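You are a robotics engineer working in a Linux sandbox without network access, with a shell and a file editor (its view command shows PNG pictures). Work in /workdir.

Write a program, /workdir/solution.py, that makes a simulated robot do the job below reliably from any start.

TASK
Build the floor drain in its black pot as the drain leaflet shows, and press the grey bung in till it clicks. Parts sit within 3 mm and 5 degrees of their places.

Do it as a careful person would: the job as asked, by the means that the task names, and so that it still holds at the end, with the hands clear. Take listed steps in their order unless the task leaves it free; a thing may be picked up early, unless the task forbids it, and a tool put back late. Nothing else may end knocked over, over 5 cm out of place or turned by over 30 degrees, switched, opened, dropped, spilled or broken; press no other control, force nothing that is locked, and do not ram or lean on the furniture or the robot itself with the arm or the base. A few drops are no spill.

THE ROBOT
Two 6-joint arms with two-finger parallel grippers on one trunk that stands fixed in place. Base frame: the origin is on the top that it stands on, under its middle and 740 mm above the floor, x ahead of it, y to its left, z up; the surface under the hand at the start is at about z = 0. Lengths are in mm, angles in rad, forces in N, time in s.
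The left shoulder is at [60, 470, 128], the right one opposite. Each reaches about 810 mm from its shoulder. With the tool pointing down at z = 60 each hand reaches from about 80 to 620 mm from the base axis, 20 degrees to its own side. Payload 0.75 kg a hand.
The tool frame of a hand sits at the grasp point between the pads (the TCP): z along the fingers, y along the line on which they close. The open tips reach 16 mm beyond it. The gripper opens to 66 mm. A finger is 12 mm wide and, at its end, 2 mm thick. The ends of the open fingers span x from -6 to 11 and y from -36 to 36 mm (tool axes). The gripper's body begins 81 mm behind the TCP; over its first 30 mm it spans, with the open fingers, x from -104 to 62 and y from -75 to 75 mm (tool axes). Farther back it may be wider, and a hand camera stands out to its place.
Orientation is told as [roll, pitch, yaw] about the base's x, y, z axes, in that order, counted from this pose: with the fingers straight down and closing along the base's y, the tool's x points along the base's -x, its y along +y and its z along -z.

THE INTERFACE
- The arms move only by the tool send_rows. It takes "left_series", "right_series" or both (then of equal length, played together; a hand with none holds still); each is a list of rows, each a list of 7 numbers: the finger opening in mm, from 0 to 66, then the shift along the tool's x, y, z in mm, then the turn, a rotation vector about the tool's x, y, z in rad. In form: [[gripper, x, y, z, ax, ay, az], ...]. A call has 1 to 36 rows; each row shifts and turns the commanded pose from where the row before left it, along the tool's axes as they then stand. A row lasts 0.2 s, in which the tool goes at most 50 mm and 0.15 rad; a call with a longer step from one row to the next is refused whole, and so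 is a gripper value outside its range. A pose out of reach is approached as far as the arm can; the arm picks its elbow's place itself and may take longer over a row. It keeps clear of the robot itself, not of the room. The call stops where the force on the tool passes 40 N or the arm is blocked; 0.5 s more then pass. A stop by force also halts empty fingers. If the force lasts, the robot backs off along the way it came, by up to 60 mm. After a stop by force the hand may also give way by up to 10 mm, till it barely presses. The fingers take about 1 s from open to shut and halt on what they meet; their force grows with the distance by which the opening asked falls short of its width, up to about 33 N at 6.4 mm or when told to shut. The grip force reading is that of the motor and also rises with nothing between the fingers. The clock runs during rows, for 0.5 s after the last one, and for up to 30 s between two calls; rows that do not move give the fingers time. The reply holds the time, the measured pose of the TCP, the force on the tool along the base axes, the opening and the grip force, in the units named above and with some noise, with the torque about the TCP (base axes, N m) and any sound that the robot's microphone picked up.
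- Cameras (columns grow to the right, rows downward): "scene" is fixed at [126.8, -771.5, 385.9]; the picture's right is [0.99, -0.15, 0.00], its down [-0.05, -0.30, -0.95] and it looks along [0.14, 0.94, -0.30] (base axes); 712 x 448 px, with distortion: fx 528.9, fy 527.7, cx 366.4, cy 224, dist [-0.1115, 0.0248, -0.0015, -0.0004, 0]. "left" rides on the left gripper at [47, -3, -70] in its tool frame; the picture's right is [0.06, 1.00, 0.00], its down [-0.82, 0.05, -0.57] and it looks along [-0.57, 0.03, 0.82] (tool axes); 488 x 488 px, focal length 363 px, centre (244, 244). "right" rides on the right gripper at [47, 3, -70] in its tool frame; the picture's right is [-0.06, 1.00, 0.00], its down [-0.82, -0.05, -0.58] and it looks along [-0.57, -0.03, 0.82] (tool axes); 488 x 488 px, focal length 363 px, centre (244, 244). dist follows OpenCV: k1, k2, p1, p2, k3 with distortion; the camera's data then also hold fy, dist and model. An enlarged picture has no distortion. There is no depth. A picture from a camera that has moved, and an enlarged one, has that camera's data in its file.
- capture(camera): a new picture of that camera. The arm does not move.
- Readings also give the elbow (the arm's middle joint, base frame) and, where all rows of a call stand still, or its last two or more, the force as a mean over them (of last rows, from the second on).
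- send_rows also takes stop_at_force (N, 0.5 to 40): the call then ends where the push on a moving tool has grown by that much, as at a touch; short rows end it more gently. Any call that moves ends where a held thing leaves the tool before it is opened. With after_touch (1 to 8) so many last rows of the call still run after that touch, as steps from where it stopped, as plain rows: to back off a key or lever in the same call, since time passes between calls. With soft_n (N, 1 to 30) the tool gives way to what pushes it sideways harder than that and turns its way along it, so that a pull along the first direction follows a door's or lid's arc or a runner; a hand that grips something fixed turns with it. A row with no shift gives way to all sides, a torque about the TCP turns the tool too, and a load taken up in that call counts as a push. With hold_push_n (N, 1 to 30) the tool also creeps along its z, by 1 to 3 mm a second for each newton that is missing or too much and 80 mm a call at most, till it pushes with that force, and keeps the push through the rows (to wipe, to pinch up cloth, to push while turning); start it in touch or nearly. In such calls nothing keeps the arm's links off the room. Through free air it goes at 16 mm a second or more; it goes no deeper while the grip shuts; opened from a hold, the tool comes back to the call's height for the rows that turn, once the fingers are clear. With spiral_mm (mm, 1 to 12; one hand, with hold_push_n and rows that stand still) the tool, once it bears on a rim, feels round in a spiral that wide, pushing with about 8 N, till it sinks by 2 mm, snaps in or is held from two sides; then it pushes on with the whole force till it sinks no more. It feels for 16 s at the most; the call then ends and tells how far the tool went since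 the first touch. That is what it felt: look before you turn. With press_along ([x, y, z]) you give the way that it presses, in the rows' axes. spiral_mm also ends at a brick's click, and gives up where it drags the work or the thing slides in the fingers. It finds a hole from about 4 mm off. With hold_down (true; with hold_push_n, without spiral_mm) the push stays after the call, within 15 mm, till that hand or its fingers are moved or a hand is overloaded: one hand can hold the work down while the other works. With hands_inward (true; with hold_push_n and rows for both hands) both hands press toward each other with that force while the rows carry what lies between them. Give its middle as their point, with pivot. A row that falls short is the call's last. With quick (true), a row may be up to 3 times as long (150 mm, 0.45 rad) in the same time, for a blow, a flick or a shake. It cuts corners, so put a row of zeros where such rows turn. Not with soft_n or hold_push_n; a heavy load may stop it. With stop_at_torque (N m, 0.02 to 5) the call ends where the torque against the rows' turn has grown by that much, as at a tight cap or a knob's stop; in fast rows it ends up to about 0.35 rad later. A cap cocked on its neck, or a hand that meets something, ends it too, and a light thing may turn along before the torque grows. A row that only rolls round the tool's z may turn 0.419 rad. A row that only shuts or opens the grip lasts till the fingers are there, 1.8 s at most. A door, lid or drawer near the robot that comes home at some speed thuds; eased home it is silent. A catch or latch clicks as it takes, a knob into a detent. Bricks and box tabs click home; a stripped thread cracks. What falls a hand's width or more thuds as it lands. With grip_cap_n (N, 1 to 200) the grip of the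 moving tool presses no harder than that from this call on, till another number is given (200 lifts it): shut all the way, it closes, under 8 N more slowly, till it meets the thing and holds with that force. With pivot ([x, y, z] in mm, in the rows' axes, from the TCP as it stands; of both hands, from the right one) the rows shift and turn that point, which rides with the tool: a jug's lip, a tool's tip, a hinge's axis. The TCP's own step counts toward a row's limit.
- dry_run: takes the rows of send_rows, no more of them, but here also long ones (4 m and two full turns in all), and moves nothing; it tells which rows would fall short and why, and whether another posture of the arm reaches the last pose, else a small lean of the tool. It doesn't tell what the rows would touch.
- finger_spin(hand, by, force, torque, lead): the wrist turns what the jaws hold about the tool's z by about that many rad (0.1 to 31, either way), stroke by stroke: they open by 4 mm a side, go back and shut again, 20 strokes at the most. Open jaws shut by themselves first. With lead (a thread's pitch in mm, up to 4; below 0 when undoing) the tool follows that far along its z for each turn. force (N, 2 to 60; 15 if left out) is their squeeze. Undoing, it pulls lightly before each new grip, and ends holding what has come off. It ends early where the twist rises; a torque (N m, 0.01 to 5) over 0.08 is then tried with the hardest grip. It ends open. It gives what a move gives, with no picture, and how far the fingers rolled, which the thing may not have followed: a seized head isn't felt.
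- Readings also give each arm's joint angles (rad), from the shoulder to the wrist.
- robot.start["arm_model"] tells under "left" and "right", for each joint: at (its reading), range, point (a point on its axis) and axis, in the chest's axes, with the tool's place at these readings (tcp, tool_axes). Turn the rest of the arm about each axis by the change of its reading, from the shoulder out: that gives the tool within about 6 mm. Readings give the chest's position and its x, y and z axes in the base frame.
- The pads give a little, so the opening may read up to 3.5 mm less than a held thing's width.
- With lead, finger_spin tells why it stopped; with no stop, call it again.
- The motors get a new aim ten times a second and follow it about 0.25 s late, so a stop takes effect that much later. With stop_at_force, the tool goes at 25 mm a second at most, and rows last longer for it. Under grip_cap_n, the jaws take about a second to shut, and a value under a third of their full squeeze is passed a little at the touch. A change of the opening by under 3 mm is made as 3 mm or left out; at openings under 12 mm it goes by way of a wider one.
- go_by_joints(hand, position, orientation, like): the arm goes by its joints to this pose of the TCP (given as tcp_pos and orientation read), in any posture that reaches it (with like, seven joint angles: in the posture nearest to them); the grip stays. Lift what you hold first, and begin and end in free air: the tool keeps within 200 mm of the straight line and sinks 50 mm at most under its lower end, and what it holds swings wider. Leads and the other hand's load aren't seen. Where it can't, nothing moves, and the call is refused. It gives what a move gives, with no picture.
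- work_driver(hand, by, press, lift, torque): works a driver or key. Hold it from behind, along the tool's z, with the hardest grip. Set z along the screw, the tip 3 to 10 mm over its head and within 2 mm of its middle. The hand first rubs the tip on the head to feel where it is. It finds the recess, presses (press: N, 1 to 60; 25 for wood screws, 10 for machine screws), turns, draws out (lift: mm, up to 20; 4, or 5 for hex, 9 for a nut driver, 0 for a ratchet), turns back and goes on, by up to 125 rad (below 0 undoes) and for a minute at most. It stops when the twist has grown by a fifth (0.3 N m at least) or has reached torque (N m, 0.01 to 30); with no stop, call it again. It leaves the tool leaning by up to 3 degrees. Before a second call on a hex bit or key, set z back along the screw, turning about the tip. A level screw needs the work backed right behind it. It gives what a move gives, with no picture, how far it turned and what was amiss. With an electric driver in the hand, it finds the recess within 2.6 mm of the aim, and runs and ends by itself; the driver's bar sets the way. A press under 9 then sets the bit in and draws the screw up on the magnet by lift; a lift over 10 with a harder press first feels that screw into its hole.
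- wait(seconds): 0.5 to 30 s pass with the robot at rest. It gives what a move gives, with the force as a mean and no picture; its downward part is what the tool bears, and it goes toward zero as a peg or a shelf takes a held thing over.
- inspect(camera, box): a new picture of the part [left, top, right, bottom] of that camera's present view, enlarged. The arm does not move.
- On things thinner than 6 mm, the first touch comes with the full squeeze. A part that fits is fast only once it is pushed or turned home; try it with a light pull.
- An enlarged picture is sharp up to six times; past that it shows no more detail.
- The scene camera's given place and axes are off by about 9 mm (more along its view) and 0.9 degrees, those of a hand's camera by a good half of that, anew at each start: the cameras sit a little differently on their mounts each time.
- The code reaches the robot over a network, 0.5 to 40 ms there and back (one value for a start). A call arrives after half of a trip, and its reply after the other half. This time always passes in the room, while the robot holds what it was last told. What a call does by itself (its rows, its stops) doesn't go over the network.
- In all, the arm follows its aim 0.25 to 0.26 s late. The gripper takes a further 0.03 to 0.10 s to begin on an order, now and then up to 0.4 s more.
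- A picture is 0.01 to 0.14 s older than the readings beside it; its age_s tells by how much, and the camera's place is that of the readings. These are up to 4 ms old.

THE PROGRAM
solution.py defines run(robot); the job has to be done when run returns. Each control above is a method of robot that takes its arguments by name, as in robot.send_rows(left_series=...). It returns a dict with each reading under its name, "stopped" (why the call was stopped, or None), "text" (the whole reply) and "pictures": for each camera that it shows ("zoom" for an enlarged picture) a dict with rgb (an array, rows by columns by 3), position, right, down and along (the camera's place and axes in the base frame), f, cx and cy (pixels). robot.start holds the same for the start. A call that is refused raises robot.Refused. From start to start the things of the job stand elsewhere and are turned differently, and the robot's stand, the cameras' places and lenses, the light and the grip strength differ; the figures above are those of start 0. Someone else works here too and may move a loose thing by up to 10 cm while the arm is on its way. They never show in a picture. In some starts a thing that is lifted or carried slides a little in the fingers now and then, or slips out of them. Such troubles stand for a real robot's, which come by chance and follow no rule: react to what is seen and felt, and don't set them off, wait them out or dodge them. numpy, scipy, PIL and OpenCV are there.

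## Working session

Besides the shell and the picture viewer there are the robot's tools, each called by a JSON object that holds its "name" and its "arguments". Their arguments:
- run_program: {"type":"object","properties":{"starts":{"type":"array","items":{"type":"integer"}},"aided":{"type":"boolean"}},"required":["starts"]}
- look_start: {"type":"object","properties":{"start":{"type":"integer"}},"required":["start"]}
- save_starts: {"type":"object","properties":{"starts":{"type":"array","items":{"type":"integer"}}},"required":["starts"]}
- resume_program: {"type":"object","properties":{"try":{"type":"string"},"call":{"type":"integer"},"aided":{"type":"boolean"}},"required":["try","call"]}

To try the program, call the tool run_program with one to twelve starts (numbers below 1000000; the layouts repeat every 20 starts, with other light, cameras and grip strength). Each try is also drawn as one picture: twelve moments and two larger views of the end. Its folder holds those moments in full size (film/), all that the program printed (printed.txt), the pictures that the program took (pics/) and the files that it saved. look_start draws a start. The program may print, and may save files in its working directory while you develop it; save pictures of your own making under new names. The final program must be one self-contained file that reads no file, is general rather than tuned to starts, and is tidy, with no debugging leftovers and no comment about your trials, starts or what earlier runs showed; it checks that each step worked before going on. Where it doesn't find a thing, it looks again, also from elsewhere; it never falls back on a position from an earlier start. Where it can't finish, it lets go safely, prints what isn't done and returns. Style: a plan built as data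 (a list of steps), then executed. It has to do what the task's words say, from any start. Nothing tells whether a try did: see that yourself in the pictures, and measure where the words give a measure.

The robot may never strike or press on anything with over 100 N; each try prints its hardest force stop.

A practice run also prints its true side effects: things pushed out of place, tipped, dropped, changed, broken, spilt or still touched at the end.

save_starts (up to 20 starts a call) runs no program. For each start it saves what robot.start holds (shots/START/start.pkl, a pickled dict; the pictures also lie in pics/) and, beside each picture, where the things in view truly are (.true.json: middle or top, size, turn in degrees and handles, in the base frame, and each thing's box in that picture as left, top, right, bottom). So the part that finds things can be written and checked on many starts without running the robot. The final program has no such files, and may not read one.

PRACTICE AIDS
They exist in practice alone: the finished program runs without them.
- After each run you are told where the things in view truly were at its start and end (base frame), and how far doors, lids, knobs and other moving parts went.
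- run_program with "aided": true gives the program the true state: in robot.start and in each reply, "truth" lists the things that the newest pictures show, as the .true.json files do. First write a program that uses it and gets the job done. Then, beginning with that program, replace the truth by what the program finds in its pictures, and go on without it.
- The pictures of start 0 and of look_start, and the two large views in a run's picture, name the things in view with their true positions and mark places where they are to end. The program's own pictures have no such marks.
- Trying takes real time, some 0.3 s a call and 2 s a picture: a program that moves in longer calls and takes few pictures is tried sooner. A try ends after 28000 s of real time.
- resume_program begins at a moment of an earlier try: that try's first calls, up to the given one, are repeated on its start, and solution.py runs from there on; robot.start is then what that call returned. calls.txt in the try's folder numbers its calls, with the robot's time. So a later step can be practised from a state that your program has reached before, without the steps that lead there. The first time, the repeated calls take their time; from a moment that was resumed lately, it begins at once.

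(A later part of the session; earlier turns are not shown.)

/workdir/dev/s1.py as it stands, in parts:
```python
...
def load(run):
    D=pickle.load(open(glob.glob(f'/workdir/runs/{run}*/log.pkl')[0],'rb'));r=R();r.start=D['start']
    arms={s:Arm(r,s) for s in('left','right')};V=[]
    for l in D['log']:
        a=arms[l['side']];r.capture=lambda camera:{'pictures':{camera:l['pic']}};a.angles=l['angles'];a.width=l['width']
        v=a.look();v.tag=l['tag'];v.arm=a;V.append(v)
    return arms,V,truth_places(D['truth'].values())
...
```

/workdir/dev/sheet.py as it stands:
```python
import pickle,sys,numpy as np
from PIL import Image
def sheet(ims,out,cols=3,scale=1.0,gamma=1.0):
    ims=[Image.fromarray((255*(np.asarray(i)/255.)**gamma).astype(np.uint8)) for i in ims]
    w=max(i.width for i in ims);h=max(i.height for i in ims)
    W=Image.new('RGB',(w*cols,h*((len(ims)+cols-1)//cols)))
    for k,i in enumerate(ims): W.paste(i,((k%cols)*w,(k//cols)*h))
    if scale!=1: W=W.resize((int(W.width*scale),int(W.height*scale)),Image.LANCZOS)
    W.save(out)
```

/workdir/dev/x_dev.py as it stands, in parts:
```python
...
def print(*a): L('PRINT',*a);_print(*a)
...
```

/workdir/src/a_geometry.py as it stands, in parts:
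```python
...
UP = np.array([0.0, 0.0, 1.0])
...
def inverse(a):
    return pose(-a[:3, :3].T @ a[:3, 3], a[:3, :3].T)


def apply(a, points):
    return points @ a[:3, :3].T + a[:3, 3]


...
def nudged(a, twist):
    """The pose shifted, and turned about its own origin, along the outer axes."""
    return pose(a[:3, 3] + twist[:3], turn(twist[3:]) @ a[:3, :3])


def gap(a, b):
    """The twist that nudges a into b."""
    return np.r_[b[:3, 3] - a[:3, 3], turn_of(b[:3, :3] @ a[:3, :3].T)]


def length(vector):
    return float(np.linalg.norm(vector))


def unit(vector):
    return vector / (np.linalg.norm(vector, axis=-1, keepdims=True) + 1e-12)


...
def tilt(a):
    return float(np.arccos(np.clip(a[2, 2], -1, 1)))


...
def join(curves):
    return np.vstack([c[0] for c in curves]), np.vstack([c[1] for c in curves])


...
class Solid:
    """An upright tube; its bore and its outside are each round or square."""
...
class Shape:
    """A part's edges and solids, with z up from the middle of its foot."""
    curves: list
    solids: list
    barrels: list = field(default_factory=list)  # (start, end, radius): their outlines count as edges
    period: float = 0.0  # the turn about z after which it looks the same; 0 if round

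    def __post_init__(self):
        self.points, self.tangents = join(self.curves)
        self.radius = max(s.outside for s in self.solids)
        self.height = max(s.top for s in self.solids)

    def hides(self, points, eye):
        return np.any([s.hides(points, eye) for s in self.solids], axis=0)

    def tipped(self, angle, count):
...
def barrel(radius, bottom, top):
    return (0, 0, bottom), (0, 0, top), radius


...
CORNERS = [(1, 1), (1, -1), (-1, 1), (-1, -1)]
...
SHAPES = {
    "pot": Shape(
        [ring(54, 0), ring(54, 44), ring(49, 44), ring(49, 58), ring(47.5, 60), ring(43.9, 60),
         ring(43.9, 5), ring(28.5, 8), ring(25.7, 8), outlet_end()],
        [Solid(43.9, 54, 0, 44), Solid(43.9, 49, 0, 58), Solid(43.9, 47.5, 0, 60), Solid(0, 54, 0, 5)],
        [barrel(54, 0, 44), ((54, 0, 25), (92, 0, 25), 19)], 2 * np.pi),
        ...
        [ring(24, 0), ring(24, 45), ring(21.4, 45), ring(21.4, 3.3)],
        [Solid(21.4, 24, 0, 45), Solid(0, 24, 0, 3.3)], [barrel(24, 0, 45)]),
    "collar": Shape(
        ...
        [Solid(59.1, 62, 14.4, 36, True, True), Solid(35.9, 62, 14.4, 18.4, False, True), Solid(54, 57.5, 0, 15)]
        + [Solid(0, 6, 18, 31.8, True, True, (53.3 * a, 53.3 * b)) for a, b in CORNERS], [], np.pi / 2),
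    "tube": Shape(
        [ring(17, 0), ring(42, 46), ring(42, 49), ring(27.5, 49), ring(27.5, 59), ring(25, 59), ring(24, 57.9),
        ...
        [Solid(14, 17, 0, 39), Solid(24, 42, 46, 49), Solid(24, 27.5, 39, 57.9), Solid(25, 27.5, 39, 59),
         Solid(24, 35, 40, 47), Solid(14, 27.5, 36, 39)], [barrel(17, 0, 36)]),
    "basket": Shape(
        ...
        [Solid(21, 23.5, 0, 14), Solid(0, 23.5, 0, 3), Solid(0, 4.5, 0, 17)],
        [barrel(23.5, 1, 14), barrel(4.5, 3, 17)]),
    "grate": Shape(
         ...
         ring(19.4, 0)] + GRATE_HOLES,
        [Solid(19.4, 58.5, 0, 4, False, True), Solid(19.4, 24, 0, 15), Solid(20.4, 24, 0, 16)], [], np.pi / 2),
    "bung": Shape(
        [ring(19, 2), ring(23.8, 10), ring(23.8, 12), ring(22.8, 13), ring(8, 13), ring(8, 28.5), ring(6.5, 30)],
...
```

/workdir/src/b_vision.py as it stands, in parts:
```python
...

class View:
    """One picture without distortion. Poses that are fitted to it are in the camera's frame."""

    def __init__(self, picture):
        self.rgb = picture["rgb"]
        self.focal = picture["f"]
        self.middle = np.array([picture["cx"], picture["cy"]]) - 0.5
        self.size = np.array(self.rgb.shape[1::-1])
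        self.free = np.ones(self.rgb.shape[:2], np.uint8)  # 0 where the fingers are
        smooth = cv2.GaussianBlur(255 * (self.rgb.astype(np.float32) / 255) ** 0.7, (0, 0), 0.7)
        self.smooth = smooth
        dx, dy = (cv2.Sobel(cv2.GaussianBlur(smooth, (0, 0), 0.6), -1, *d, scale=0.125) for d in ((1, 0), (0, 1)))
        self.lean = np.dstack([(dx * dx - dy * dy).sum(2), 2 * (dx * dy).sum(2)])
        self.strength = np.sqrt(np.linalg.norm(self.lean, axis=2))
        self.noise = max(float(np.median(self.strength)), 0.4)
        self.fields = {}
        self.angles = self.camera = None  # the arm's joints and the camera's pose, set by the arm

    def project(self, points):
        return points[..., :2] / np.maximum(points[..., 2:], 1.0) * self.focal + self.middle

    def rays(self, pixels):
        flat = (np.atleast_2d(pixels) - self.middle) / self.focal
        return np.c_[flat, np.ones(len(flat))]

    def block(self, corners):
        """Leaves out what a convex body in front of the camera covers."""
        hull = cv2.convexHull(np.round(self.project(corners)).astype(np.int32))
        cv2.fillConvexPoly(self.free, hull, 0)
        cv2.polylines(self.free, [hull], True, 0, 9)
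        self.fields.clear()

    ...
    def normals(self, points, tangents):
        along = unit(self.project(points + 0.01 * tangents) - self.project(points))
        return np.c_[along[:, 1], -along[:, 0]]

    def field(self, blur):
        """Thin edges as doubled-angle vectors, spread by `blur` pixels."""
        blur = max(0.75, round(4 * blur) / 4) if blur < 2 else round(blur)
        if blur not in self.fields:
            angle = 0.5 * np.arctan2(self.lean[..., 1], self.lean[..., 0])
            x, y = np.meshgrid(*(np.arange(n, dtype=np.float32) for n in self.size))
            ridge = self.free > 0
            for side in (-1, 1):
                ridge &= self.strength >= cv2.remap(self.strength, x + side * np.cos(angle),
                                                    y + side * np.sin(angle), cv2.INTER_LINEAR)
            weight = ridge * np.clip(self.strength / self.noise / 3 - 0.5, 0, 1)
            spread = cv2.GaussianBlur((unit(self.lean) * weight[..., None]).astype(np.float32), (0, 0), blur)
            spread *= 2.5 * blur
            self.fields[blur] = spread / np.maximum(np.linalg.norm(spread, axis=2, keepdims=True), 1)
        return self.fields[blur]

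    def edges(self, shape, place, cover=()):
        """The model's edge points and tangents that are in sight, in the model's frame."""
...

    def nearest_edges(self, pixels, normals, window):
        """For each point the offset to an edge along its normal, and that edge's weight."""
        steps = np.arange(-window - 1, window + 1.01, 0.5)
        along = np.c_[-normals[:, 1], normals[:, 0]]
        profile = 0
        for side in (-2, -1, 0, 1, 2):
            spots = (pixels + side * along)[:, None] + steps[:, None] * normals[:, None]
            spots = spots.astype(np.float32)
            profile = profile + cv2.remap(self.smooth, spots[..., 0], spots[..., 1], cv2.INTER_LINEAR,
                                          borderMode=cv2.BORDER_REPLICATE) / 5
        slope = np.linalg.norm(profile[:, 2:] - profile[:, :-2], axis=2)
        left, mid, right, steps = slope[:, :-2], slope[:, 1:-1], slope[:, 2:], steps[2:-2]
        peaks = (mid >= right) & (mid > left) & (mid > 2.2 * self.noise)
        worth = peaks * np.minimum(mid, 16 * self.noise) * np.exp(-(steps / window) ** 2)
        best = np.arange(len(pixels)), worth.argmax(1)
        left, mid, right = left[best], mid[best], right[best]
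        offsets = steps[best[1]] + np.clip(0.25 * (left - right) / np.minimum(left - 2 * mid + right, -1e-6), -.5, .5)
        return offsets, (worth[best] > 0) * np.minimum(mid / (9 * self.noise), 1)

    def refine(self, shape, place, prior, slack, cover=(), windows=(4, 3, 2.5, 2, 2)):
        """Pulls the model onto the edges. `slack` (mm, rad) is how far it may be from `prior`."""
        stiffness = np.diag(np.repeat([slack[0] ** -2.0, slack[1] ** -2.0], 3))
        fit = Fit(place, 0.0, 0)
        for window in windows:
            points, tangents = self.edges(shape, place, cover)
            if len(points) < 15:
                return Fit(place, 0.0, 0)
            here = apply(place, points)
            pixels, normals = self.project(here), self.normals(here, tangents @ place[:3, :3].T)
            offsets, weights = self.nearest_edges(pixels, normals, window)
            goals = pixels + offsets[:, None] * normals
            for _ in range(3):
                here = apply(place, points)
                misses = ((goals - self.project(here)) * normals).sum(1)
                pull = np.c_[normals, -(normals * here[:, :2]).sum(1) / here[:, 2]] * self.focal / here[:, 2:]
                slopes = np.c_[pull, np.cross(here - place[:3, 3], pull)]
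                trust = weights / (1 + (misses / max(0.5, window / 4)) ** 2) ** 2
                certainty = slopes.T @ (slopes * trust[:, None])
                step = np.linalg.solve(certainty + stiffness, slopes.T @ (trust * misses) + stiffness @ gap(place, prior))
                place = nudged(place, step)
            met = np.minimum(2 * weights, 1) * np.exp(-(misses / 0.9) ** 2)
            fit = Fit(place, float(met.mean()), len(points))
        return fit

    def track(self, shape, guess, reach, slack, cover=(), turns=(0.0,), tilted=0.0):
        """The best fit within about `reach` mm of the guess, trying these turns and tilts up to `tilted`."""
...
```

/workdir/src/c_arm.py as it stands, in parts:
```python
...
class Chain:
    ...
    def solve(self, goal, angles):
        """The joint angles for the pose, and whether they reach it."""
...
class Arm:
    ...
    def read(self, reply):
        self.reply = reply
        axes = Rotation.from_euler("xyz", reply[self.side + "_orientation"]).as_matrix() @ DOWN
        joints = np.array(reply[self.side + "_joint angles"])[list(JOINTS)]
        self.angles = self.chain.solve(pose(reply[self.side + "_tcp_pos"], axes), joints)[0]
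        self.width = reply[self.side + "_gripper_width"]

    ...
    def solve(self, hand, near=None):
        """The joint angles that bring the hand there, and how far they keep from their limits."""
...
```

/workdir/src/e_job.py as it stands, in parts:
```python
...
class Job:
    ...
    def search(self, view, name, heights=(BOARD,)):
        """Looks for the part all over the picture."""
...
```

```bash
cd /workdir && python - <<'E'
import re
p='src/a_geometry.py';s=open(p).read()
s=s.replace('''    period: float = 0.0  # the turn about z after which it looks the same; 0 if round
''','''    period: float = 0.0  # the turn about z after which it looks the same; 0 if round
    gamma: float = 0.7  # the tone curve in which its edges show best: low for dark parts
''')
s=s.replace('''Solid(0, 24, 0, 3.3)], [barrel(24, 0, 45)]),''','''Solid(0, 24, 0, 3.3)], [barrel(24, 0, 45)], gamma=1.6),''')
s=s.replace('''for a, b in CORNERS], [], np.pi / 2),''','''for a, b in CORNERS],
        period=np.pi / 2, gamma=1.3),''')
s=s.replace('''Solid(14, 27.5, 36, 39)], [barrel(17, 0, 36)]),''','''Solid(14, 27.5, 36, 39)], [barrel(17, 0, 36)], gamma=1.3),''')
s=s.replace('''barrel(4.5, 3, 17)]),''','''barrel(4.5, 3, 17)], gamma=1.0),''')
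s=s.replace('''Solid(20.4, 24, 0, 16)], [], np.pi / 2),''','''Solid(20.4, 24, 0, 16)],
        period=np.pi / 2, gamma=2.0),''')
open(p,'w').write(s)
p='src/b_vision.py';s=open(p).read()
s=s.replace('''class View:
''','''class Tones:
    """A picture under one tone curve, with the direction and strength of its edges."""

    def __init__(self, rgb, gamma):
        self.smooth = cv2.GaussianBlur(255 * (rgb.astype(np.float32) / 255) ** gamma, (0, 0), 0.7)
        smoother = cv2.GaussianBlur(self.smooth, (0, 0), 0.6)
        dx, dy = (cv2.Sobel(smoother, -1, *order, scale=0.125) for order in ((1, 0), (0, 1)))
        self.lean = np.dstack([(dx * dx - dy * dy).sum(2), 2 * (dx * dy).sum(2)])
        self.strength = np.sqrt(np.linalg.norm(self.lean, axis=2))
        self.noise = max(float(np.median(self.strength)), 0.4)

    def ridges(self):
        """Thin edges as doubled-angle vectors."""
        angle = 0.5 * np.arctan2(self.lean[..., 1], self.lean[..., 0])
        x, y = np.meshgrid(*(np.arange(n, dtype=np.float32) for n in angle.shape[::-1]))
        weight = np.clip(self.strength / self.noise / 3 - 0.5, 0, 1)
        for side in (-1, 1):
            weight *= self.strength >= cv2.remap(self.strength, x + side * np.cos(angle), y + side * np.sin(angle),
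                                                 cv2.INTER_LINEAR)
        return (unit(self.lean) * weight[..., None]).astype(np.float32)

    def nearest_edges(self, pixels, normals, window):
        """For each point the offset to an edge along its normal, and that edge's weight."""
        steps = np.arange(-window - 1, window + 1.01, 0.5)
        along = np.c_[-normals[:, 1], normals[:, 0]]
        profile = 0
        for side in (-2, -1, 0, 1, 2):
            spots = (pixels + side * along)[:, None] + steps[:, None] * normals[:, None]
            spots = spots.astype(np.float32)
            profile = profile + cv2.remap(self.smooth, spots[..., 0], spots[..., 1], cv2.INTER_LINEAR,
                                          borderMode=cv2.BORDER_REPLICATE) / 5
        slope = np.linalg.norm(profile[:, 2:] - profile[:, :-2], axis=2)
        left, mid, right, steps = slope[:, :-2], slope[:, 1:-1], slope[:, 2:], steps[2:-2]
        peaks = (mid >= right) & (mid > left) & (mid > 2.2 * self.noise)
        worth = peaks * np.minimum(mid, 16 * self.noise) * np.exp(-(steps / window) ** 2)
        best = np.arange(len(pixels)), worth.argmax(1)
        left, mid, right = left[best], mid[best], right[best]
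        between = np.clip(0.25 * (left - right) / np.minimum(left - 2 * mid + right, -1e-6), -0.5, 0.5)
        return steps[best[1]] + between, (worth[best] > 0) * np.minimum(mid / (9 * self.noise), 1)


class View:
''')
a=s.index("        smooth = cv2.GaussianBlur(255 * (self.rgb");b=s.index("        self.angles = self.camera")
s=s[:a]+'''        self.tones = {}
        self.ridges = self.toned(Shape.gamma).ridges()
        self.fields = {}
'''+s[b:]
s=s.replace('''    def project(self, points):''','''    def toned(self, gamma):
        if gamma not in self.tones:
            self.tones[gamma] = Tones(self.rgb, gamma)
        return self.tones[gamma]

    def project(self, points):''')
a=s.index("    def rays(self");b=s.index("    def block(self")
s=s[:a]+s[b:]
a=s.index("            angle = 0.5 * np.arctan2(self.lean[..., 1], self.lean[..., 0])\n            x, y");b=s.index("            self.fields[blur] = spread")
s=s[:a]+'''            spread = 2.5 * blur * cv2.GaussianBlur(self.ridges * self.free[..., None], (0, 0), blur)
'''+s[b:]
s=s.replace('"""Thin edges as doubled-angle vectors, spread by `blur` pixels."""','"""The picture\'s edges, spread by `blur` pixels."""')
a=s.rindex("    def nearest_edges");b=s.index("    def refine(")
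s=s[:a]+s[b:]
s=s.replace("self.nearest_edges(pixels, normals, window)","self.toned(shape.gamma).nearest_edges(pixels, normals, window)")
s=s.replace('''                step = np.linalg.solve(certainty + stiffness, slopes.T @ (trust * misses) + stiffness @ gap(place, prior))
                place = nudged(place, step)
''','''                urge = slopes.T @ (trust * misses) + stiffness @ gap(place, prior)
                place = nudged(place, np.linalg.solve(certainty + stiffness, urge))
''')
open(p,'w').write(s)
E
grep -n "rays(" src/*.py
cat > dev/g2.py <<'E'
from util import *
import collections
R=collections.defaultdict(list)
for d in sorted(glob.glob('../runs/%s'%sys.argv[1])):
    for s in pickle.load(open(d+'/shots.pkl','rb')):
        if s['who'] not in sys.argv[2].split(',') or s['reach']==12: continue
        v=View(s['pic']);v.free=np.unpackbits(s['free'])[:v.free.size].reshape(v.free.shape)
        b=inverse(s['camera'])
        f=v.track(SHAPES[s['name']],b@s['guess'],s['reach'],s['slack'],[(SHAPES[c],b@p) for c,p in s['cover']],**s['o'])
        p=s['camera']@f.place
        R[s['name'],s['who']].append((s['score'],f.score,length(gap(s['place'],p)[:3]),57.3*length(gap(s['place'],p)[3:5]),f.count))
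for k in sorted(R):
    a=np.array(R[k]);print('%-7s%-13s n%2d'%(*k,len(a)),'old',np.percentile(a[:,0],[0,10,50]),'new',np.percentile(a[:,1],[0,10,50]),'diff mm',np.percentile(a[:,2],[50,100]),'deg',np.percentile(a[:,3],[50,100]),'count',a[:,4].min())
E
cd dev; timeout 560 python g2.py '015*' look_in_hand,confirm,look_again,check
```

```text
basket check         n 7 old [0.71 0.73 0.81] new [0.71 0.73 0.78] diff mm [0.11 0.18] deg [0.1  0.45] count 167.0
basket confirm       n 8 old [0.67 0.7  0.83] new [0.7  0.73 0.84] diff mm [0.7  1.21] deg [0.22 0.63] count 245.0
basket look_in_hand  n21 old [0.73 0.76 0.83] new [0.73 0.77 0.84] diff mm [0.02 0.15] deg [0.05 0.15] count 133.0
bung   check         n 6 old [0.64 0.65 0.69] new [0.64 0.65 0.69] diff mm [0. 0.] deg [0. 0.] count 287.0
bung   confirm       n11 old [0.24 0.44 0.66] new [0.24 0.44 0.66] diff mm [0. 0.] deg [0. 0.] count 292.0
bung   look_in_hand  n19 old [0.55 0.63 0.67] new [0.55 0.63 0.67] diff mm [0. 0.] deg [0. 0.] count 170.0
collar check         n 7 old [0.66 0.67 0.72] new [0.66 0.67 0.72] diff mm [0. 0.] deg [0. 0.] count 363.0
collar confirm       n 8 old [0.59 0.59 0.67] new [0.59 0.59 0.67] diff mm [0. 0.] deg [0. 0.] count 537.0
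collar look_in_hand  n31 old [0.39 0.49 0.6 ] new [0.39 0.49 0.6 ] diff mm [0. 0.] deg [0. 0.] count 57.0
cup    check         n 8 old [0.58 0.62 0.73] new [0.61 0.65 0.7 ] diff mm [0.94 1.71] deg [0.19 0.36] count 212.0
cup    confirm       n 8 old [0.72 0.75 0.88] new [0.78 0.82 0.87] diff mm [0.65 2.6 ] deg [0.18 0.63] count 246.0
cup    look_in_hand  n24 old [0.56 0.6  0.72] new [0.66 0.7  0.73] diff mm [0.2  0.65] deg [0.09 0.3 ] count 203.0
frame  check         n 7 old [0.59 0.6  0.7 ] new [0.65 0.66 0.73] diff mm [0.05 0.21] deg [0.03 0.21] count 528.0
frame  confirm       n 9 old [0.66 0.66 0.72] new [0.67 0.67 0.7 ] diff mm [0.33 1.01] deg [0.18 1.16] count 639.0
frame  look_again    n27 old [0.   0.   0.73] new [0.   0.   0.73] diff mm [0.04 2.76] deg [0.03 0.49] count 0.0
frame  look_in_hand  n32 old [0.65 0.71 0.76] new [0.71 0.73 0.79] diff mm [0.14 3.65] deg [0.2  5.02] count 46.0
grate  check         n 6 old [0.57 0.6  0.65] new [0.76 0.76 0.77] diff mm [0.13 0.35] deg [0.18 0.87] count 827.0
grate  confirm       n14 old [0.5 0.5 0.6] new [0.67 0.68 0.72] diff mm [1.23 2.96] deg [0.35 0.82] count 879.0
grate  look_again    n 6 old [0.61 0.63 0.68] new [0.78 0.79 0.8 ] diff mm [0.11 0.15] deg [0.14 0.32] count 384.0
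grate  look_in_hand  n24 old [0.67 0.7  0.75] new [0.76 0.79 0.83] diff mm [0.04 0.17] deg [0.05 0.17] count 538.0
pot    look_again    n22 old [0.   0.5  0.57] new [0.   0.5  0.57] diff mm [0. 0.] deg [0. 0.] count 0.0
tube   check         n 7 old [0.68 0.72 0.79] new [0.72 0.75 0.81] diff mm [0.03 0.1 ] deg [0.03 0.09] count 464.0
tube   confirm       n 9 old [0.64 0.68 0.75] new [0.7  0.74 0.77] diff mm [0.09 0.8 ] deg [0.05 0.39] count 519.0
tube   look_again    n 7 old [0.59 0.67 0.77] new [0.69 0.76 0.81] diff mm [0.03 0.08] deg [0.02 0.07] count 212.0
tube   look_in_hand  n22 old [0.62 0.67 0.79] new [0.69 0.72 0.8 ] diff mm [0.04 0.21] deg [0.03 0.21] count 406.0
```

```bash
cd /workdir; grep -h "look_in_hand \(frame\|collar\)" runs/015_start*/dev.txt | awk '{print $5,$6,$7}' | tr '\n' ';' ; echo; grep "look_in_hand \(frame\|collar\)" runs/015_start*/dev.txt | grep -E " n[0-9]{2} " | cut -c1-200
```

```text
collar 0.72 n67;collar 0.59 n65;collar 0.60 n65;frame 0.76 n102;frame 0.75 n101;frame 0.65 n127;frame 0.73 n106;collar 0.71 n80;collar 0.58 n78;collar 0.49 n76;collar 0.55 n75;collar 0.48 n75;collar 0.50 n75;collar 0.47 n73;collar 0.55 n71;collar 0.54 n73;collar 0.56 n73;collar 0.55 n72;frame 0.77 n76;frame 0.71 n95;frame 0.77 n81;frame 0.72 n81;frame 0.78 n79;frame 0.74 n91;collar 0.66 n68;collar 0.56 n66;collar 0.62 n62;frame 0.77 n55;frame 0.74 n59;frame 0.69 n58;frame 0.78 n57;frame 0.81 n55;frame 0.74 n58;frame 0.74 n58;frame 0.74 n60;collar 0.69 n67;collar 0.63 n67;collar 0.60 n66;frame 0.84 n99;frame 0.79 n107;frame 0.82 n106;frame 0.82 n106;collar 0.61 n75;collar 0.39 n71;collar 0.40 n73;collar 0.66 n91;collar 0.61 n91;collar 0.62 n91;frame 0.80 n110;frame 0.71 n110;frame 0.73 n113;frame 0.76 n113;collar 0.67 n72;collar 0.54 n70;collar 0.60 n71;collar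 0.60 n74;frame 0.76 n57;frame 0.74 n58;frame 0.70 n55;collar 0.69 n59;collar 0.50 n58;collar 0.55 n57;collar 0.62 n58;collar 0.63 n58;frame 0.87 n46;frame 0.82 n47;frame 0.80 n47;
runs/015_start0/dev.txt:[102 219s]   see look_in_hand collar 0.72 n67 at [202.8 253.3  54.7] tilt 0.5 yaw 29.7 moved [ 0.4 -0.6  0.5 -0.2  0.1  0. ] T[194, 255, 64] f56.0 y12.0 t0
runs/015_start0/dev.txt:[106 228s]   see look_in_hand collar 0.59 n65 at [318.   -2.8  84.1] tilt 0.4 yaw 29.9 moved [ 0.1 -0.1 -0.1  0.2 -0.2  0. ] T[310, -1, 93] f85.0 y13.0 t0
runs/015_start0/dev.txt:[110 233s]   see look_in_hand collar 0.60 n65 at [317.1  -1.7  66.2] tilt 0.7 yaw 30.0 moved [ 0.1 -0.   0.  -0.2 -0.3 -0. ] T[310, 0, 75] f66.0 y13.0 t1
runs/015_start1/dev.txt:[94 200s]   see look_in_hand collar 0.71 n80 at [213.3 273.6  52.8] tilt 0.5 yaw -39.9 moved [ 0.8 -1.1 -0.2 -0.4  0.4  0. ] T[212, 273, 61] f53.0 y-99.0 t0
runs/015_start1/dev.txt:[98 210s]   see look_in_hand collar 0.58 n78 at [313.2   1.2  83.1] tilt 0.9 yaw 30.0 moved [ 0.2 -0.  -0.7  0.1 -1.1  0. ] T[311, 1, 92] f83.0 y-119.0 t0
runs/015_start1/dev.txt:[105 217s]   see look_in_hand collar 0.49 n76 at [312.1   1.3  65.3] tilt 0.9 yaw 30.1 moved [ 0.  -0.2  0.2  0.4 -0.  -0. ] T[311, 1, 74] f65.0 y-119.0 t1
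runs/015_start1/dev.txt:[105 217s]   see look_in_hand collar 0.55 n75 at [310.    4.   70.4] tilt 6.5 yaw 30.0 moved [-2.   2.5  5.3  3.9  4.5  0. ] T[311, 1, 74] f65.0 y-119.0 t1
runs/015_start1/dev.txt:[107 221s]   see look_in_hand collar 0.48 n75 at [309.8   4.   70.8] tilt 6.2 yaw 29.5 moved [-0.5  0.7  0.6  0.3 -0.5 -0.1] T[311, 0, 74] f65.0 y-120.0 t1
runs/015_start1/dev.txt:[107 221s]   see look_in_hand collar 0.50 n75 at [309.7   4.1  71.2] tilt 7.1 yaw 29.4 moved [-0.6  0.8  1.   0.7  0.4 -0. ] T[311, 0, 74] f65.0 y-120.0 t1
runs/015_start1/dev.txt:[109 225s]   see look_in_hand collar 0.47 n73 at [310.7   4.3  71. ] tilt 6.0 yaw 28.7 moved [-0.4  0.9 -0.4  0.1 -1.2 -0.1] T[312, 0, 74] f65.0 y-121.0 t1
runs/015_start1/dev.txt:[109 225s]   see look_in_hand collar 0.55 n71 at [311.8  -1.1  73.1] tilt 10.4 yaw 30.0 moved [  0.8  -4.5   1.7 -14.5  -0.8   1.3] T[312, 0, 74] f65.0 y-121.0 t1
runs/015_start1/dev.txt:[111 228s]   see look_in_hand collar 0.54 n73 at [311.7  -0.6  73.6] tilt 10.6 yaw 30.2 moved [ 0.  -0.2  0.7 -0.4 -0.1  0. ] T[312, 1, 74] f65.0 y-121.0 t1
runs/015_start1/dev.txt:[113 232s]   see look_in_hand collar 0.56 n73 at [311.9  -0.5  73.8] tilt 10.6 yaw 30.4 moved [ 0.1 -0.3  0.2 -0.1  0.1 -0. ] T[312, 1, 74] f65.0 y-120.0 t1
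runs/015_start1/dev.txt:[115 236s]   see look_in_hand collar 0.55 n72 at [311.8  -0.6  73.8] tilt 10.5 yaw 30.5 moved [ 0.  -0.   0.1  0.1 -0.   0. ] T[312, 1, 74] f65.0 y-120.0 t1
runs/015_start1/dev.txt:[140 270s]   see look_in_hand frame 0.77 n76 at [420.4 201.4  46.9] tilt 0.7 yaw -0.2 moved [ 0.3 -0.6 -1.  -0.4 -0.   0.2] T[419, 200, 66] f47.0 y-90.0 t1
runs/015_start1/dev.txt:[144 278s]   see look_in_hand frame 0.71 n95 at [315.    0.8  84. ] tilt 4.2 yaw -0.2 moved [ 2.9  0.5 -0.6  1.  -4.1 -0.1] T[310, 1, 103] f84.0 y-180.0 t0
runs/015_start1/dev.txt:[154 289s]   see look_in_hand frame 0.77 n81 at [310.2   1.   71.3] tilt 0.4 yaw -0.3 moved [-0.4 -0.5  2.7 -0.4  0.1 -0.2] T[308, 1, 90] f69.0 y-180.0 t3
runs/015_start1/dev.txt:[156 292s]   see look_in_hand frame 0.72 n81 at [311.7   0.8  70.8] tilt 0.3 yaw -0.1 moved [-0.2  0.4  0.6 -0.1  0.2  0.2] T[309, 1, 89] f69.0 y-179.0 t2
runs/015_start1/dev.txt:[158 296s]   see look_in_hand frame 0.78 n79 at [312.7   1.8  70.4] tilt 0.5 yaw -0.8 moved [ 0.2 -0.5 -0.1  0.  -0.2 -0.4] T[310, 2, 89] f69.0 y180.0 t2
runs/015_start1/dev.txt:[160 300s]   see look_in_hand frame 0.74 n91 at [314.5   3.3  66.5] tilt 1.5 yaw 0.4 moved [-0.1  1.1 -2.   1.1  0.3  0.6] T[311, 3, 85] f62.0 y-179.0 t4
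runs/015_start10/dev.txt:[106 229s]   see look_in_hand collar 0.66 n68 at [234.7 391.7  53.4] tilt 8.3 yaw -19.3 moved [-0.7 -1.6  0.2  0.4 -0.2  0. ] T[226, 393, 61] f45.0 y-77.0 t8
runs/015_start10/dev.txt:[110 238s]   see look_in_hand collar 0.56 n66 at [265.5  51.2  85. ] tilt 0.4 yaw 29.2 moved [-0.  -0.   0.   0.1  0.3  0. ] T[259, 51, 93] f85.0 y-119.0 t1
runs/015_start10/dev.txt:[115 244s]   see look_in_hand collar 0.62 n62 at [266.4  50.1  67.3] tilt 1.1 yaw 29.0 moved [-0.1  0.3  0.5  0.2  0.8  0. ] T[260, 50, 75] f66.0 y-119.0 t1
runs/015_start10/dev.txt:[133 270s]   see look_in_hand frame 0.77 n55 at [293.7 214.5  51.9] tilt 4.2 yaw 25.8 moved [-0.7 -1.5 -0.8 -2.   3.6 -0.2] T[288, 216, 70] f51.0 y116.0 t1
runs/015_start10/dev.txt:[137 276s]   see look_in_hand frame 0.74 n59 at [265.1  50.6  85.3] tilt 0.6 yaw -1.1 moved [-0.2 -0.4  0.5 -0.9  0.2 -0.2] T[260, 51, 103] f81.0 y90.0 t3
runs/015_start10/dev.txt:[140 280s]   see look_in_hand frame 0.69 n58 at [265.5  51.5  73.7] tilt 0.3 yaw -1.0 moved [-0.1 -0.1 -0.   0.1  0.1  0. ] T[260, 52, 91] f68.0 y90.0 t4
runs/015_start10/dev.txt:[142 284s]   see look_in_hand frame 0.78 n57 at [265.5  50.8  73.4] tilt 0.5 yaw -1.0 moved [ 0.1  0.  -0.2  0.1  0.   0.2] T[260, 51, 92] f68.0 y89.0 t4
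runs/015_start10/dev.txt:[144 287s]   see look_in_hand frame 0.81 n55 at [265.6  50.7  73.4] tilt 0.5 yaw -0.8 moved [ 0.1 -0.  -0.  -0.  -0.   0.2] T[260, 51, 92] f68.0 y89.0 t4
runs/015_start10/dev.txt:[146 291s]   see look_in_hand frame 0.74 n58 at [265.7  50.9  73.7] tilt 0.6 yaw -1.1 moved [-0.2  0.1  0.2 -0.   0.  -0.3] T[260, 51, 92] f68.0 y90.0 t4
runs/015_start10/dev.txt:[148 294s]   see look_in_hand frame 0.74 n58 at [265.6  50.8  73.7] tilt 0.7 yaw -1.0 moved [ 0.  -0.1 -0.1 -0.1  0.   0.1] T[260, 51, 92] f68.0 y89.0 t5
runs/015_start10/dev.txt:[150 298s]   see look_in_hand frame 0.74 n60 at [265.4  51.4  66. ] tilt 0.5 yaw -1.8 moved [ 0.1 -0.7  1.1 -1.4 -0.3 -0.6] T[260, 51, 83] f61.0 y89.0 t4
runs/015_start2/dev.txt:[111 231s]   see look_in_hand collar 0.69 n67 at [200.6 165.   54.8] tilt 0.1 yaw 30.0 moved [-0.5  0.3  0.  -0.3 -0.4 -0. ] T[197, 168, 62] f54.0 y-35.0 t1
runs/015_start2/dev.txt:[115 240s]   see look_in_hand collar 0.63 n67 at [309.1 -55.5  87.9] tilt 0.1 yaw -21.0 moved [ 0.   0.  -0.   0.1  0.  -0. ] T[309, -51, 96] f87.0 y5.0 t1
runs/015_start2/dev.txt:[120 246s]   see look_in_hand collar 0.60 n66 at [309.7 -52.8  66.6] tilt 1.4 yaw -20.8 moved [-0.7  0.2  0.8  0.2  1.   0. ] T[310, -49, 75] f65.0 y5.0 t1
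runs/015_start2/dev.txt:[150 295s]   see look_in_hand frame 0.84 n99 at [333.3 166.9  51.6] tilt 1.4 yaw 28.9 moved [-0.1  0.4 -1.5  0.4  0.2  0.1] T[330, 171, 68] f48.0 y-60.0 t1
runs/015_start3/dev.txt:[112 244s]   see look_in_hand collar 0.61 n75 at [ 93.6 255.4  55.9] tilt 1.1 yaw -10.6 moved [ 1.   0.1  1.5 -0.9 -0.7 -0. ] T[90, 259, 64] f55.0 y-70.0 t1
runs/015_start3/dev.txt:[116 252s]   see look_in_hand collar 0.39 n71 at [215.6  -2.2  83. ] tilt 1.3 yaw 10.0 moved [-0.3  0.5  0.7  0.3  1.2  0. ] T[210, 0, 91] f83.0 y-50.0 t1
runs/015_start3/dev.txt:[116 252s]   see look_in_hand collar 0.40 n73 at [215.6  -2.   83.1] tilt 1.3 yaw 10.0 moved [-0.2  0.7  0.9  1.1  0.7  0. ] T[210, 0, 91] f83.0 y-50.0 t1
runs/015_start5/dev.txt:[106 236s]   see look_in_hand collar 0.66 n91 at [160.6 254.9  56.3] tilt 0.7 yaw 9.6 moved [ 0.8 -2.   2.4 -0.3 -0.5  0. ] T[160, 254, 64] f56.0 y-161.0 t0
runs/015_start5/dev.txt:[110 244s]   see look_in_hand collar 0.61 n91 at [258.6  51.5  81.9] tilt 1.0 yaw 29.1 moved [-0.2 -0.  -0.4 -0.4  0.8 -0. ] T[259, 52, 90] f82.0 y-141.0 t1
runs/015_start5/dev.txt:[118 252s]   see look_in_hand collar 0.62 n91 at [260.7  48.8  66.3] tilt 0.3 yaw 29.0 moved [-0.1 -0.1 -0.5 -0.4  0.4  0. ] T[261, 49, 75] f66.0 y-141.0 t1
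runs/015_start7/dev.txt:[108 218s]   see look_in_hand collar 0.67 n72 at [110.5 285.7  54.3] tilt 8.2 yaw 9.8 moved [ 0.6 -0.3  1.   0.  -0.1  0. ] T[108, 287, 61] f46.0 y-95.0 t8
runs/015_start7/dev.txt:[112 226s]   see look_in_hand collar 0.54 n70 at [260.4  48.9  83.1] tilt 0.7 yaw 28.9 moved [-0.1  0.4 -0.8  0.5  0.   0. ] T[260, 51, 91] f82.0 y-77.0 t1
runs/015_start7/dev.txt:[122 236s]   see look_in_hand collar 0.60 n71 at [258.3  51.   70.5] tilt 0.4 yaw 28.9 moved [ 0.4 -0.4 -0.5 -0.5 -0.8 -0. ] T[258, 53, 79] f69.0 y-77.0 t2
runs/015_start7/dev.txt:[124 240s]   see look_in_hand collar 0.60 n74 at [260.   48.8  67. ] tilt 0.6 yaw 29.4 moved [ 0.  -0.3  0.7 -1.   0.2 -0. ] T[260, 51, 75] f66.0 y-76.0 t1
runs/015_start7/dev.txt:[142 268s]   see look_in_hand frame 0.76 n57 at [320.8 211.2  51.2] tilt 1.6 yaw -2.2 moved [ 0.1 -1.1 -0.5  0.3  0.3  0.8] T[319, 214, 68] f48.0 y88.0 t2
runs/015_start7/dev.txt:[146 275s]   see look_in_hand frame 0.74 n58 at [259.6  49.2  85.4] tilt 0.2 yaw -1.4 moved [ 0.3 -0.1 -0.6 -0.   0.1 -0.4] T[259, 51, 103] f84.0 y89.0 t1
runs/015_start7/dev.txt:[153 283s]   see look_in_hand frame 0.70 n55 at [259.6  47.5  68.6] tilt 0.4 yaw -1.1 moved [ 0.2 -0.5  1.1 -0.6 -0.7 -0.2] T[259, 50, 86] f68.0 y89.0 t0
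runs/015_start8/dev.txt:[107 229s]   see look_in_hand collar 0.69 n59 at [ 70.4 264.5  52. ] tilt 10.9 yaw -10.0 moved [-0.1  0.2 -1.   0.6  0.2  0.1] T[77, 265, 62] f42.0 y-18.0 t11
runs/015_start8/dev.txt:[111 237s]   see look_in_hand collar 0.50 n58 at [203.2  -0.2  85.1] tilt 2.1 yaw 11.8 moved [ 0.1 -1.5  0.8 -0.9  1.9  0. ] T[210, 1, 93] f83.0 y4.0 t2
runs/015_start8/dev.txt:[121 247s]   see look_in_hand collar 0.55 n57 at [204.3   1.8  70.6] tilt 2.6 yaw 12.1 moved [ 0.2  1.3  0.8  1.5 -2.1 -0. ] T[210, 2, 79] f68.0 y4.0 t2
runs/015_start8/dev.txt:[123 251s]   see look_in_hand collar 0.62 n58 at [203.8   0.4  67.6] tilt 2.6 yaw 12.4 moved [-0.2  0.  -0.3  0.5  0.4  0. ] T[210, 0, 75] f65.0 y5.0 t3
runs/015_start8/dev.txt:[125 254s]   see look_in_hand collar 0.63 n58 at [203.4   0.7  65.1] tilt 4.1 yaw 12.4 moved [-0.2 -0.  -0.1  1.4  0.7  0.1] T[210, 0, 73] f61.0 y5.0 t3
runs/015_start8/dev.txt:[144 281s]   see look_in_hand frame 0.87 n46 at [249.4 147.2  52.2] tilt 1.6 yaw -4.1 moved [-0.7 -0.7 -0.6  0.3  1.2  0.4] T[258, 144, 70] f50.0 y-6.0 t1
runs/015_start8/dev.txt:[148 288s]   see look_in_hand frame 0.82 n47 at [204.5   1.   84.1] tilt 0.4 yaw 2.5 moved [ 0.  -0.3 -0.2 -0.5  0.2  0.2] T[211, -1, 103] f84.0 y1.0 t0
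runs/015_start8/dev.txt:[152 292s]   see look_in_hand frame 0.80 n47 at [203.5   1.3  67.1] tilt 0.4 yaw 2.0 moved [-0.1 -0.   0.1 -0.2  0.1 -0. ] T[210, -1, 86] f66.0 y0.0 t1
```

```bash
cd /workdir/dev; cat > g3.py <<'E'
from util import *
import re
SL=[(3,0.06),(3,0.015),(2,0.007),(1,0.004)]
out={n:[] for n in('collar','frame')}
for d in sorted(glob.glob('../runs/%s'%sys.argv[1])):
    S=pickle.load(open(d+'/shots.pkl','rb'));lines=[l for l in open(d+'/dev.txt') if '  see ' in l]
    for name in out:
        held=[None]*len(SL);row=[]
        for s,l in zip(S,lines):
            if s['name']!=name: continue
            if s['who']=='pick': held=[None]*len(SL)
            if s['who']!='look_in_hand' or s['reach']==12: continue
            v=View(s['pic']);v.free=np.unpackbits(s['free'])[:v.free.size].reshape(v.free.shape);b=inverse(s['camera'])
            m=re.search(r'T\[(-?\d+), (-?\d+), (-?\d+)\].* t(\d+)',l);T=np.array(m.groups(),float);r=[]
            for k,sl in enumerate(SL):
                g=b@s['guess'] if held[k] is None else held[k]
                f=v.track(SHAPES[name],g,5,sl);held[k]=f.place;p=s['camera']@f.place
                r.append((f.score,57.3*tilt(p)-T[3],apply(p,UP*SHAPES[name].height/2)[2]-T[2]))
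            out[name].append(r);row.append(' '.join('%4.1f'%(a[1]+T[3]) for a in r)+'|%d'%T[3])
        print(d[-7:],name,' ; '.join(row[:4]))
for n,a in out.items():
    a=np.array(a);print(n,'score',a[...,0].mean(0),a[...,0].min(0),'tilt err',np.abs(a[...,1]).mean(0),np.abs(a[...,1]).max(0),'z sd',a[...,2].std(0))
E
timeout 560 python g3.py '015*'
```

```text
_start0 collar  0.5  0.5  0.4  0.4|0 ;  0.4  0.3  0.3  0.3|0 ;  0.7  1.1  1.0  1.0|1
_start0 frame  0.6  0.7  0.9  1.0|2 ;  0.5  0.5  0.5  0.5|1 ;  2.7  0.9  0.1  0.3|0 ;  3.7  1.9  0.5  0.7|1
_start1 collar  0.5  0.3  0.2  0.0|0 ;  0.9  0.4  0.3  0.3|0 ;  0.9  1.1  1.0  1.0|1 ;  0.9  0.9  0.9  0.9|1
_start1 frame  0.6  0.7  0.8  1.0|1 ;  0.9  0.7  0.1  0.4|0 ;  0.5  4.1  4.3  4.0|3 ;  0.3  2.2  4.0  3.6|2
start10 collar  8.3  8.5  8.6  8.7|8 ;  0.4  0.3  0.3  0.3|1 ;  1.3  0.9  0.6  0.6|1
start10 frame  4.2  0.7  0.4  0.4|1 ;  0.7  3.5  3.8  3.9|3 ;  0.2  4.1  4.3  4.4|4 ;  0.4  4.4  4.5  4.6|4
_start2 collar  0.1  0.4  0.5  0.5|1 ;  0.1  0.4  0.5  0.5|1 ;  1.4  0.9  0.8  0.8|1
_start2 frame  1.3  1.3  1.1  0.9|1 ;  0.6  0.5  0.3  0.4|2 ;  0.7  0.1  0.3  0.5|0 ;  0.6  1.0  0.8  0.6|2
_start3 collar  1.1  0.9  0.1  0.1|1 ;  1.0  0.5  1.0  1.1|1
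_start3 frame 
_start5 collar  0.7  0.6  0.5  0.3|0 ;  0.8  0.5  0.4  0.6|1 ;  0.3  1.1  1.0  1.0|1
_start5 frame  0.6  0.5  0.4  0.4|1 ;  2.4  2.4  2.4  2.3|1 ;  1.5  1.5  1.4  0.9|0 ;  1.7  1.8  1.7  1.2|1
_start7 collar  8.2  8.1  8.1  8.1|8 ;  0.7  0.5  0.4  0.3|1 ;  0.7  1.0  0.9  0.9|2 ;  0.9  0.7  0.7  0.7|1
_start7 frame  1.5  1.3  1.1  1.1|2 ;  0.4  0.2  0.1  0.2|1 ;  0.4  0.6  0.4  0.4|0
_start8 collar 10.9 11.0 11.0 11.0|11 ;  2.1  0.4  0.5  0.5|2 ;  2.6  2.1  2.1  2.2|2 ;  2.6  2.1  1.9  2.0|3
_start8 frame  1.5  0.7  0.5  0.4|1 ;  0.2  0.0  1.0  1.1|0 ;  0.9  1.0  1.6  1.7|1
collar score [0.58 0.57 0.56 0.55] [0.4  0.37 0.37 0.36] tilt err [0.42 0.38 0.42 0.41] [1.29 1.63 1.51 1.46] z sd [0.66 0.67 0.64 0.69]
frame score [0.78 0.77 0.75 0.71] [0.72 0.66 0.59 0.4 ] tilt err [1.69 0.69 0.73 0.73] [4.39 2.68 1.96 1.64] z sd [0.78 0.81 0.72 1.34]
```

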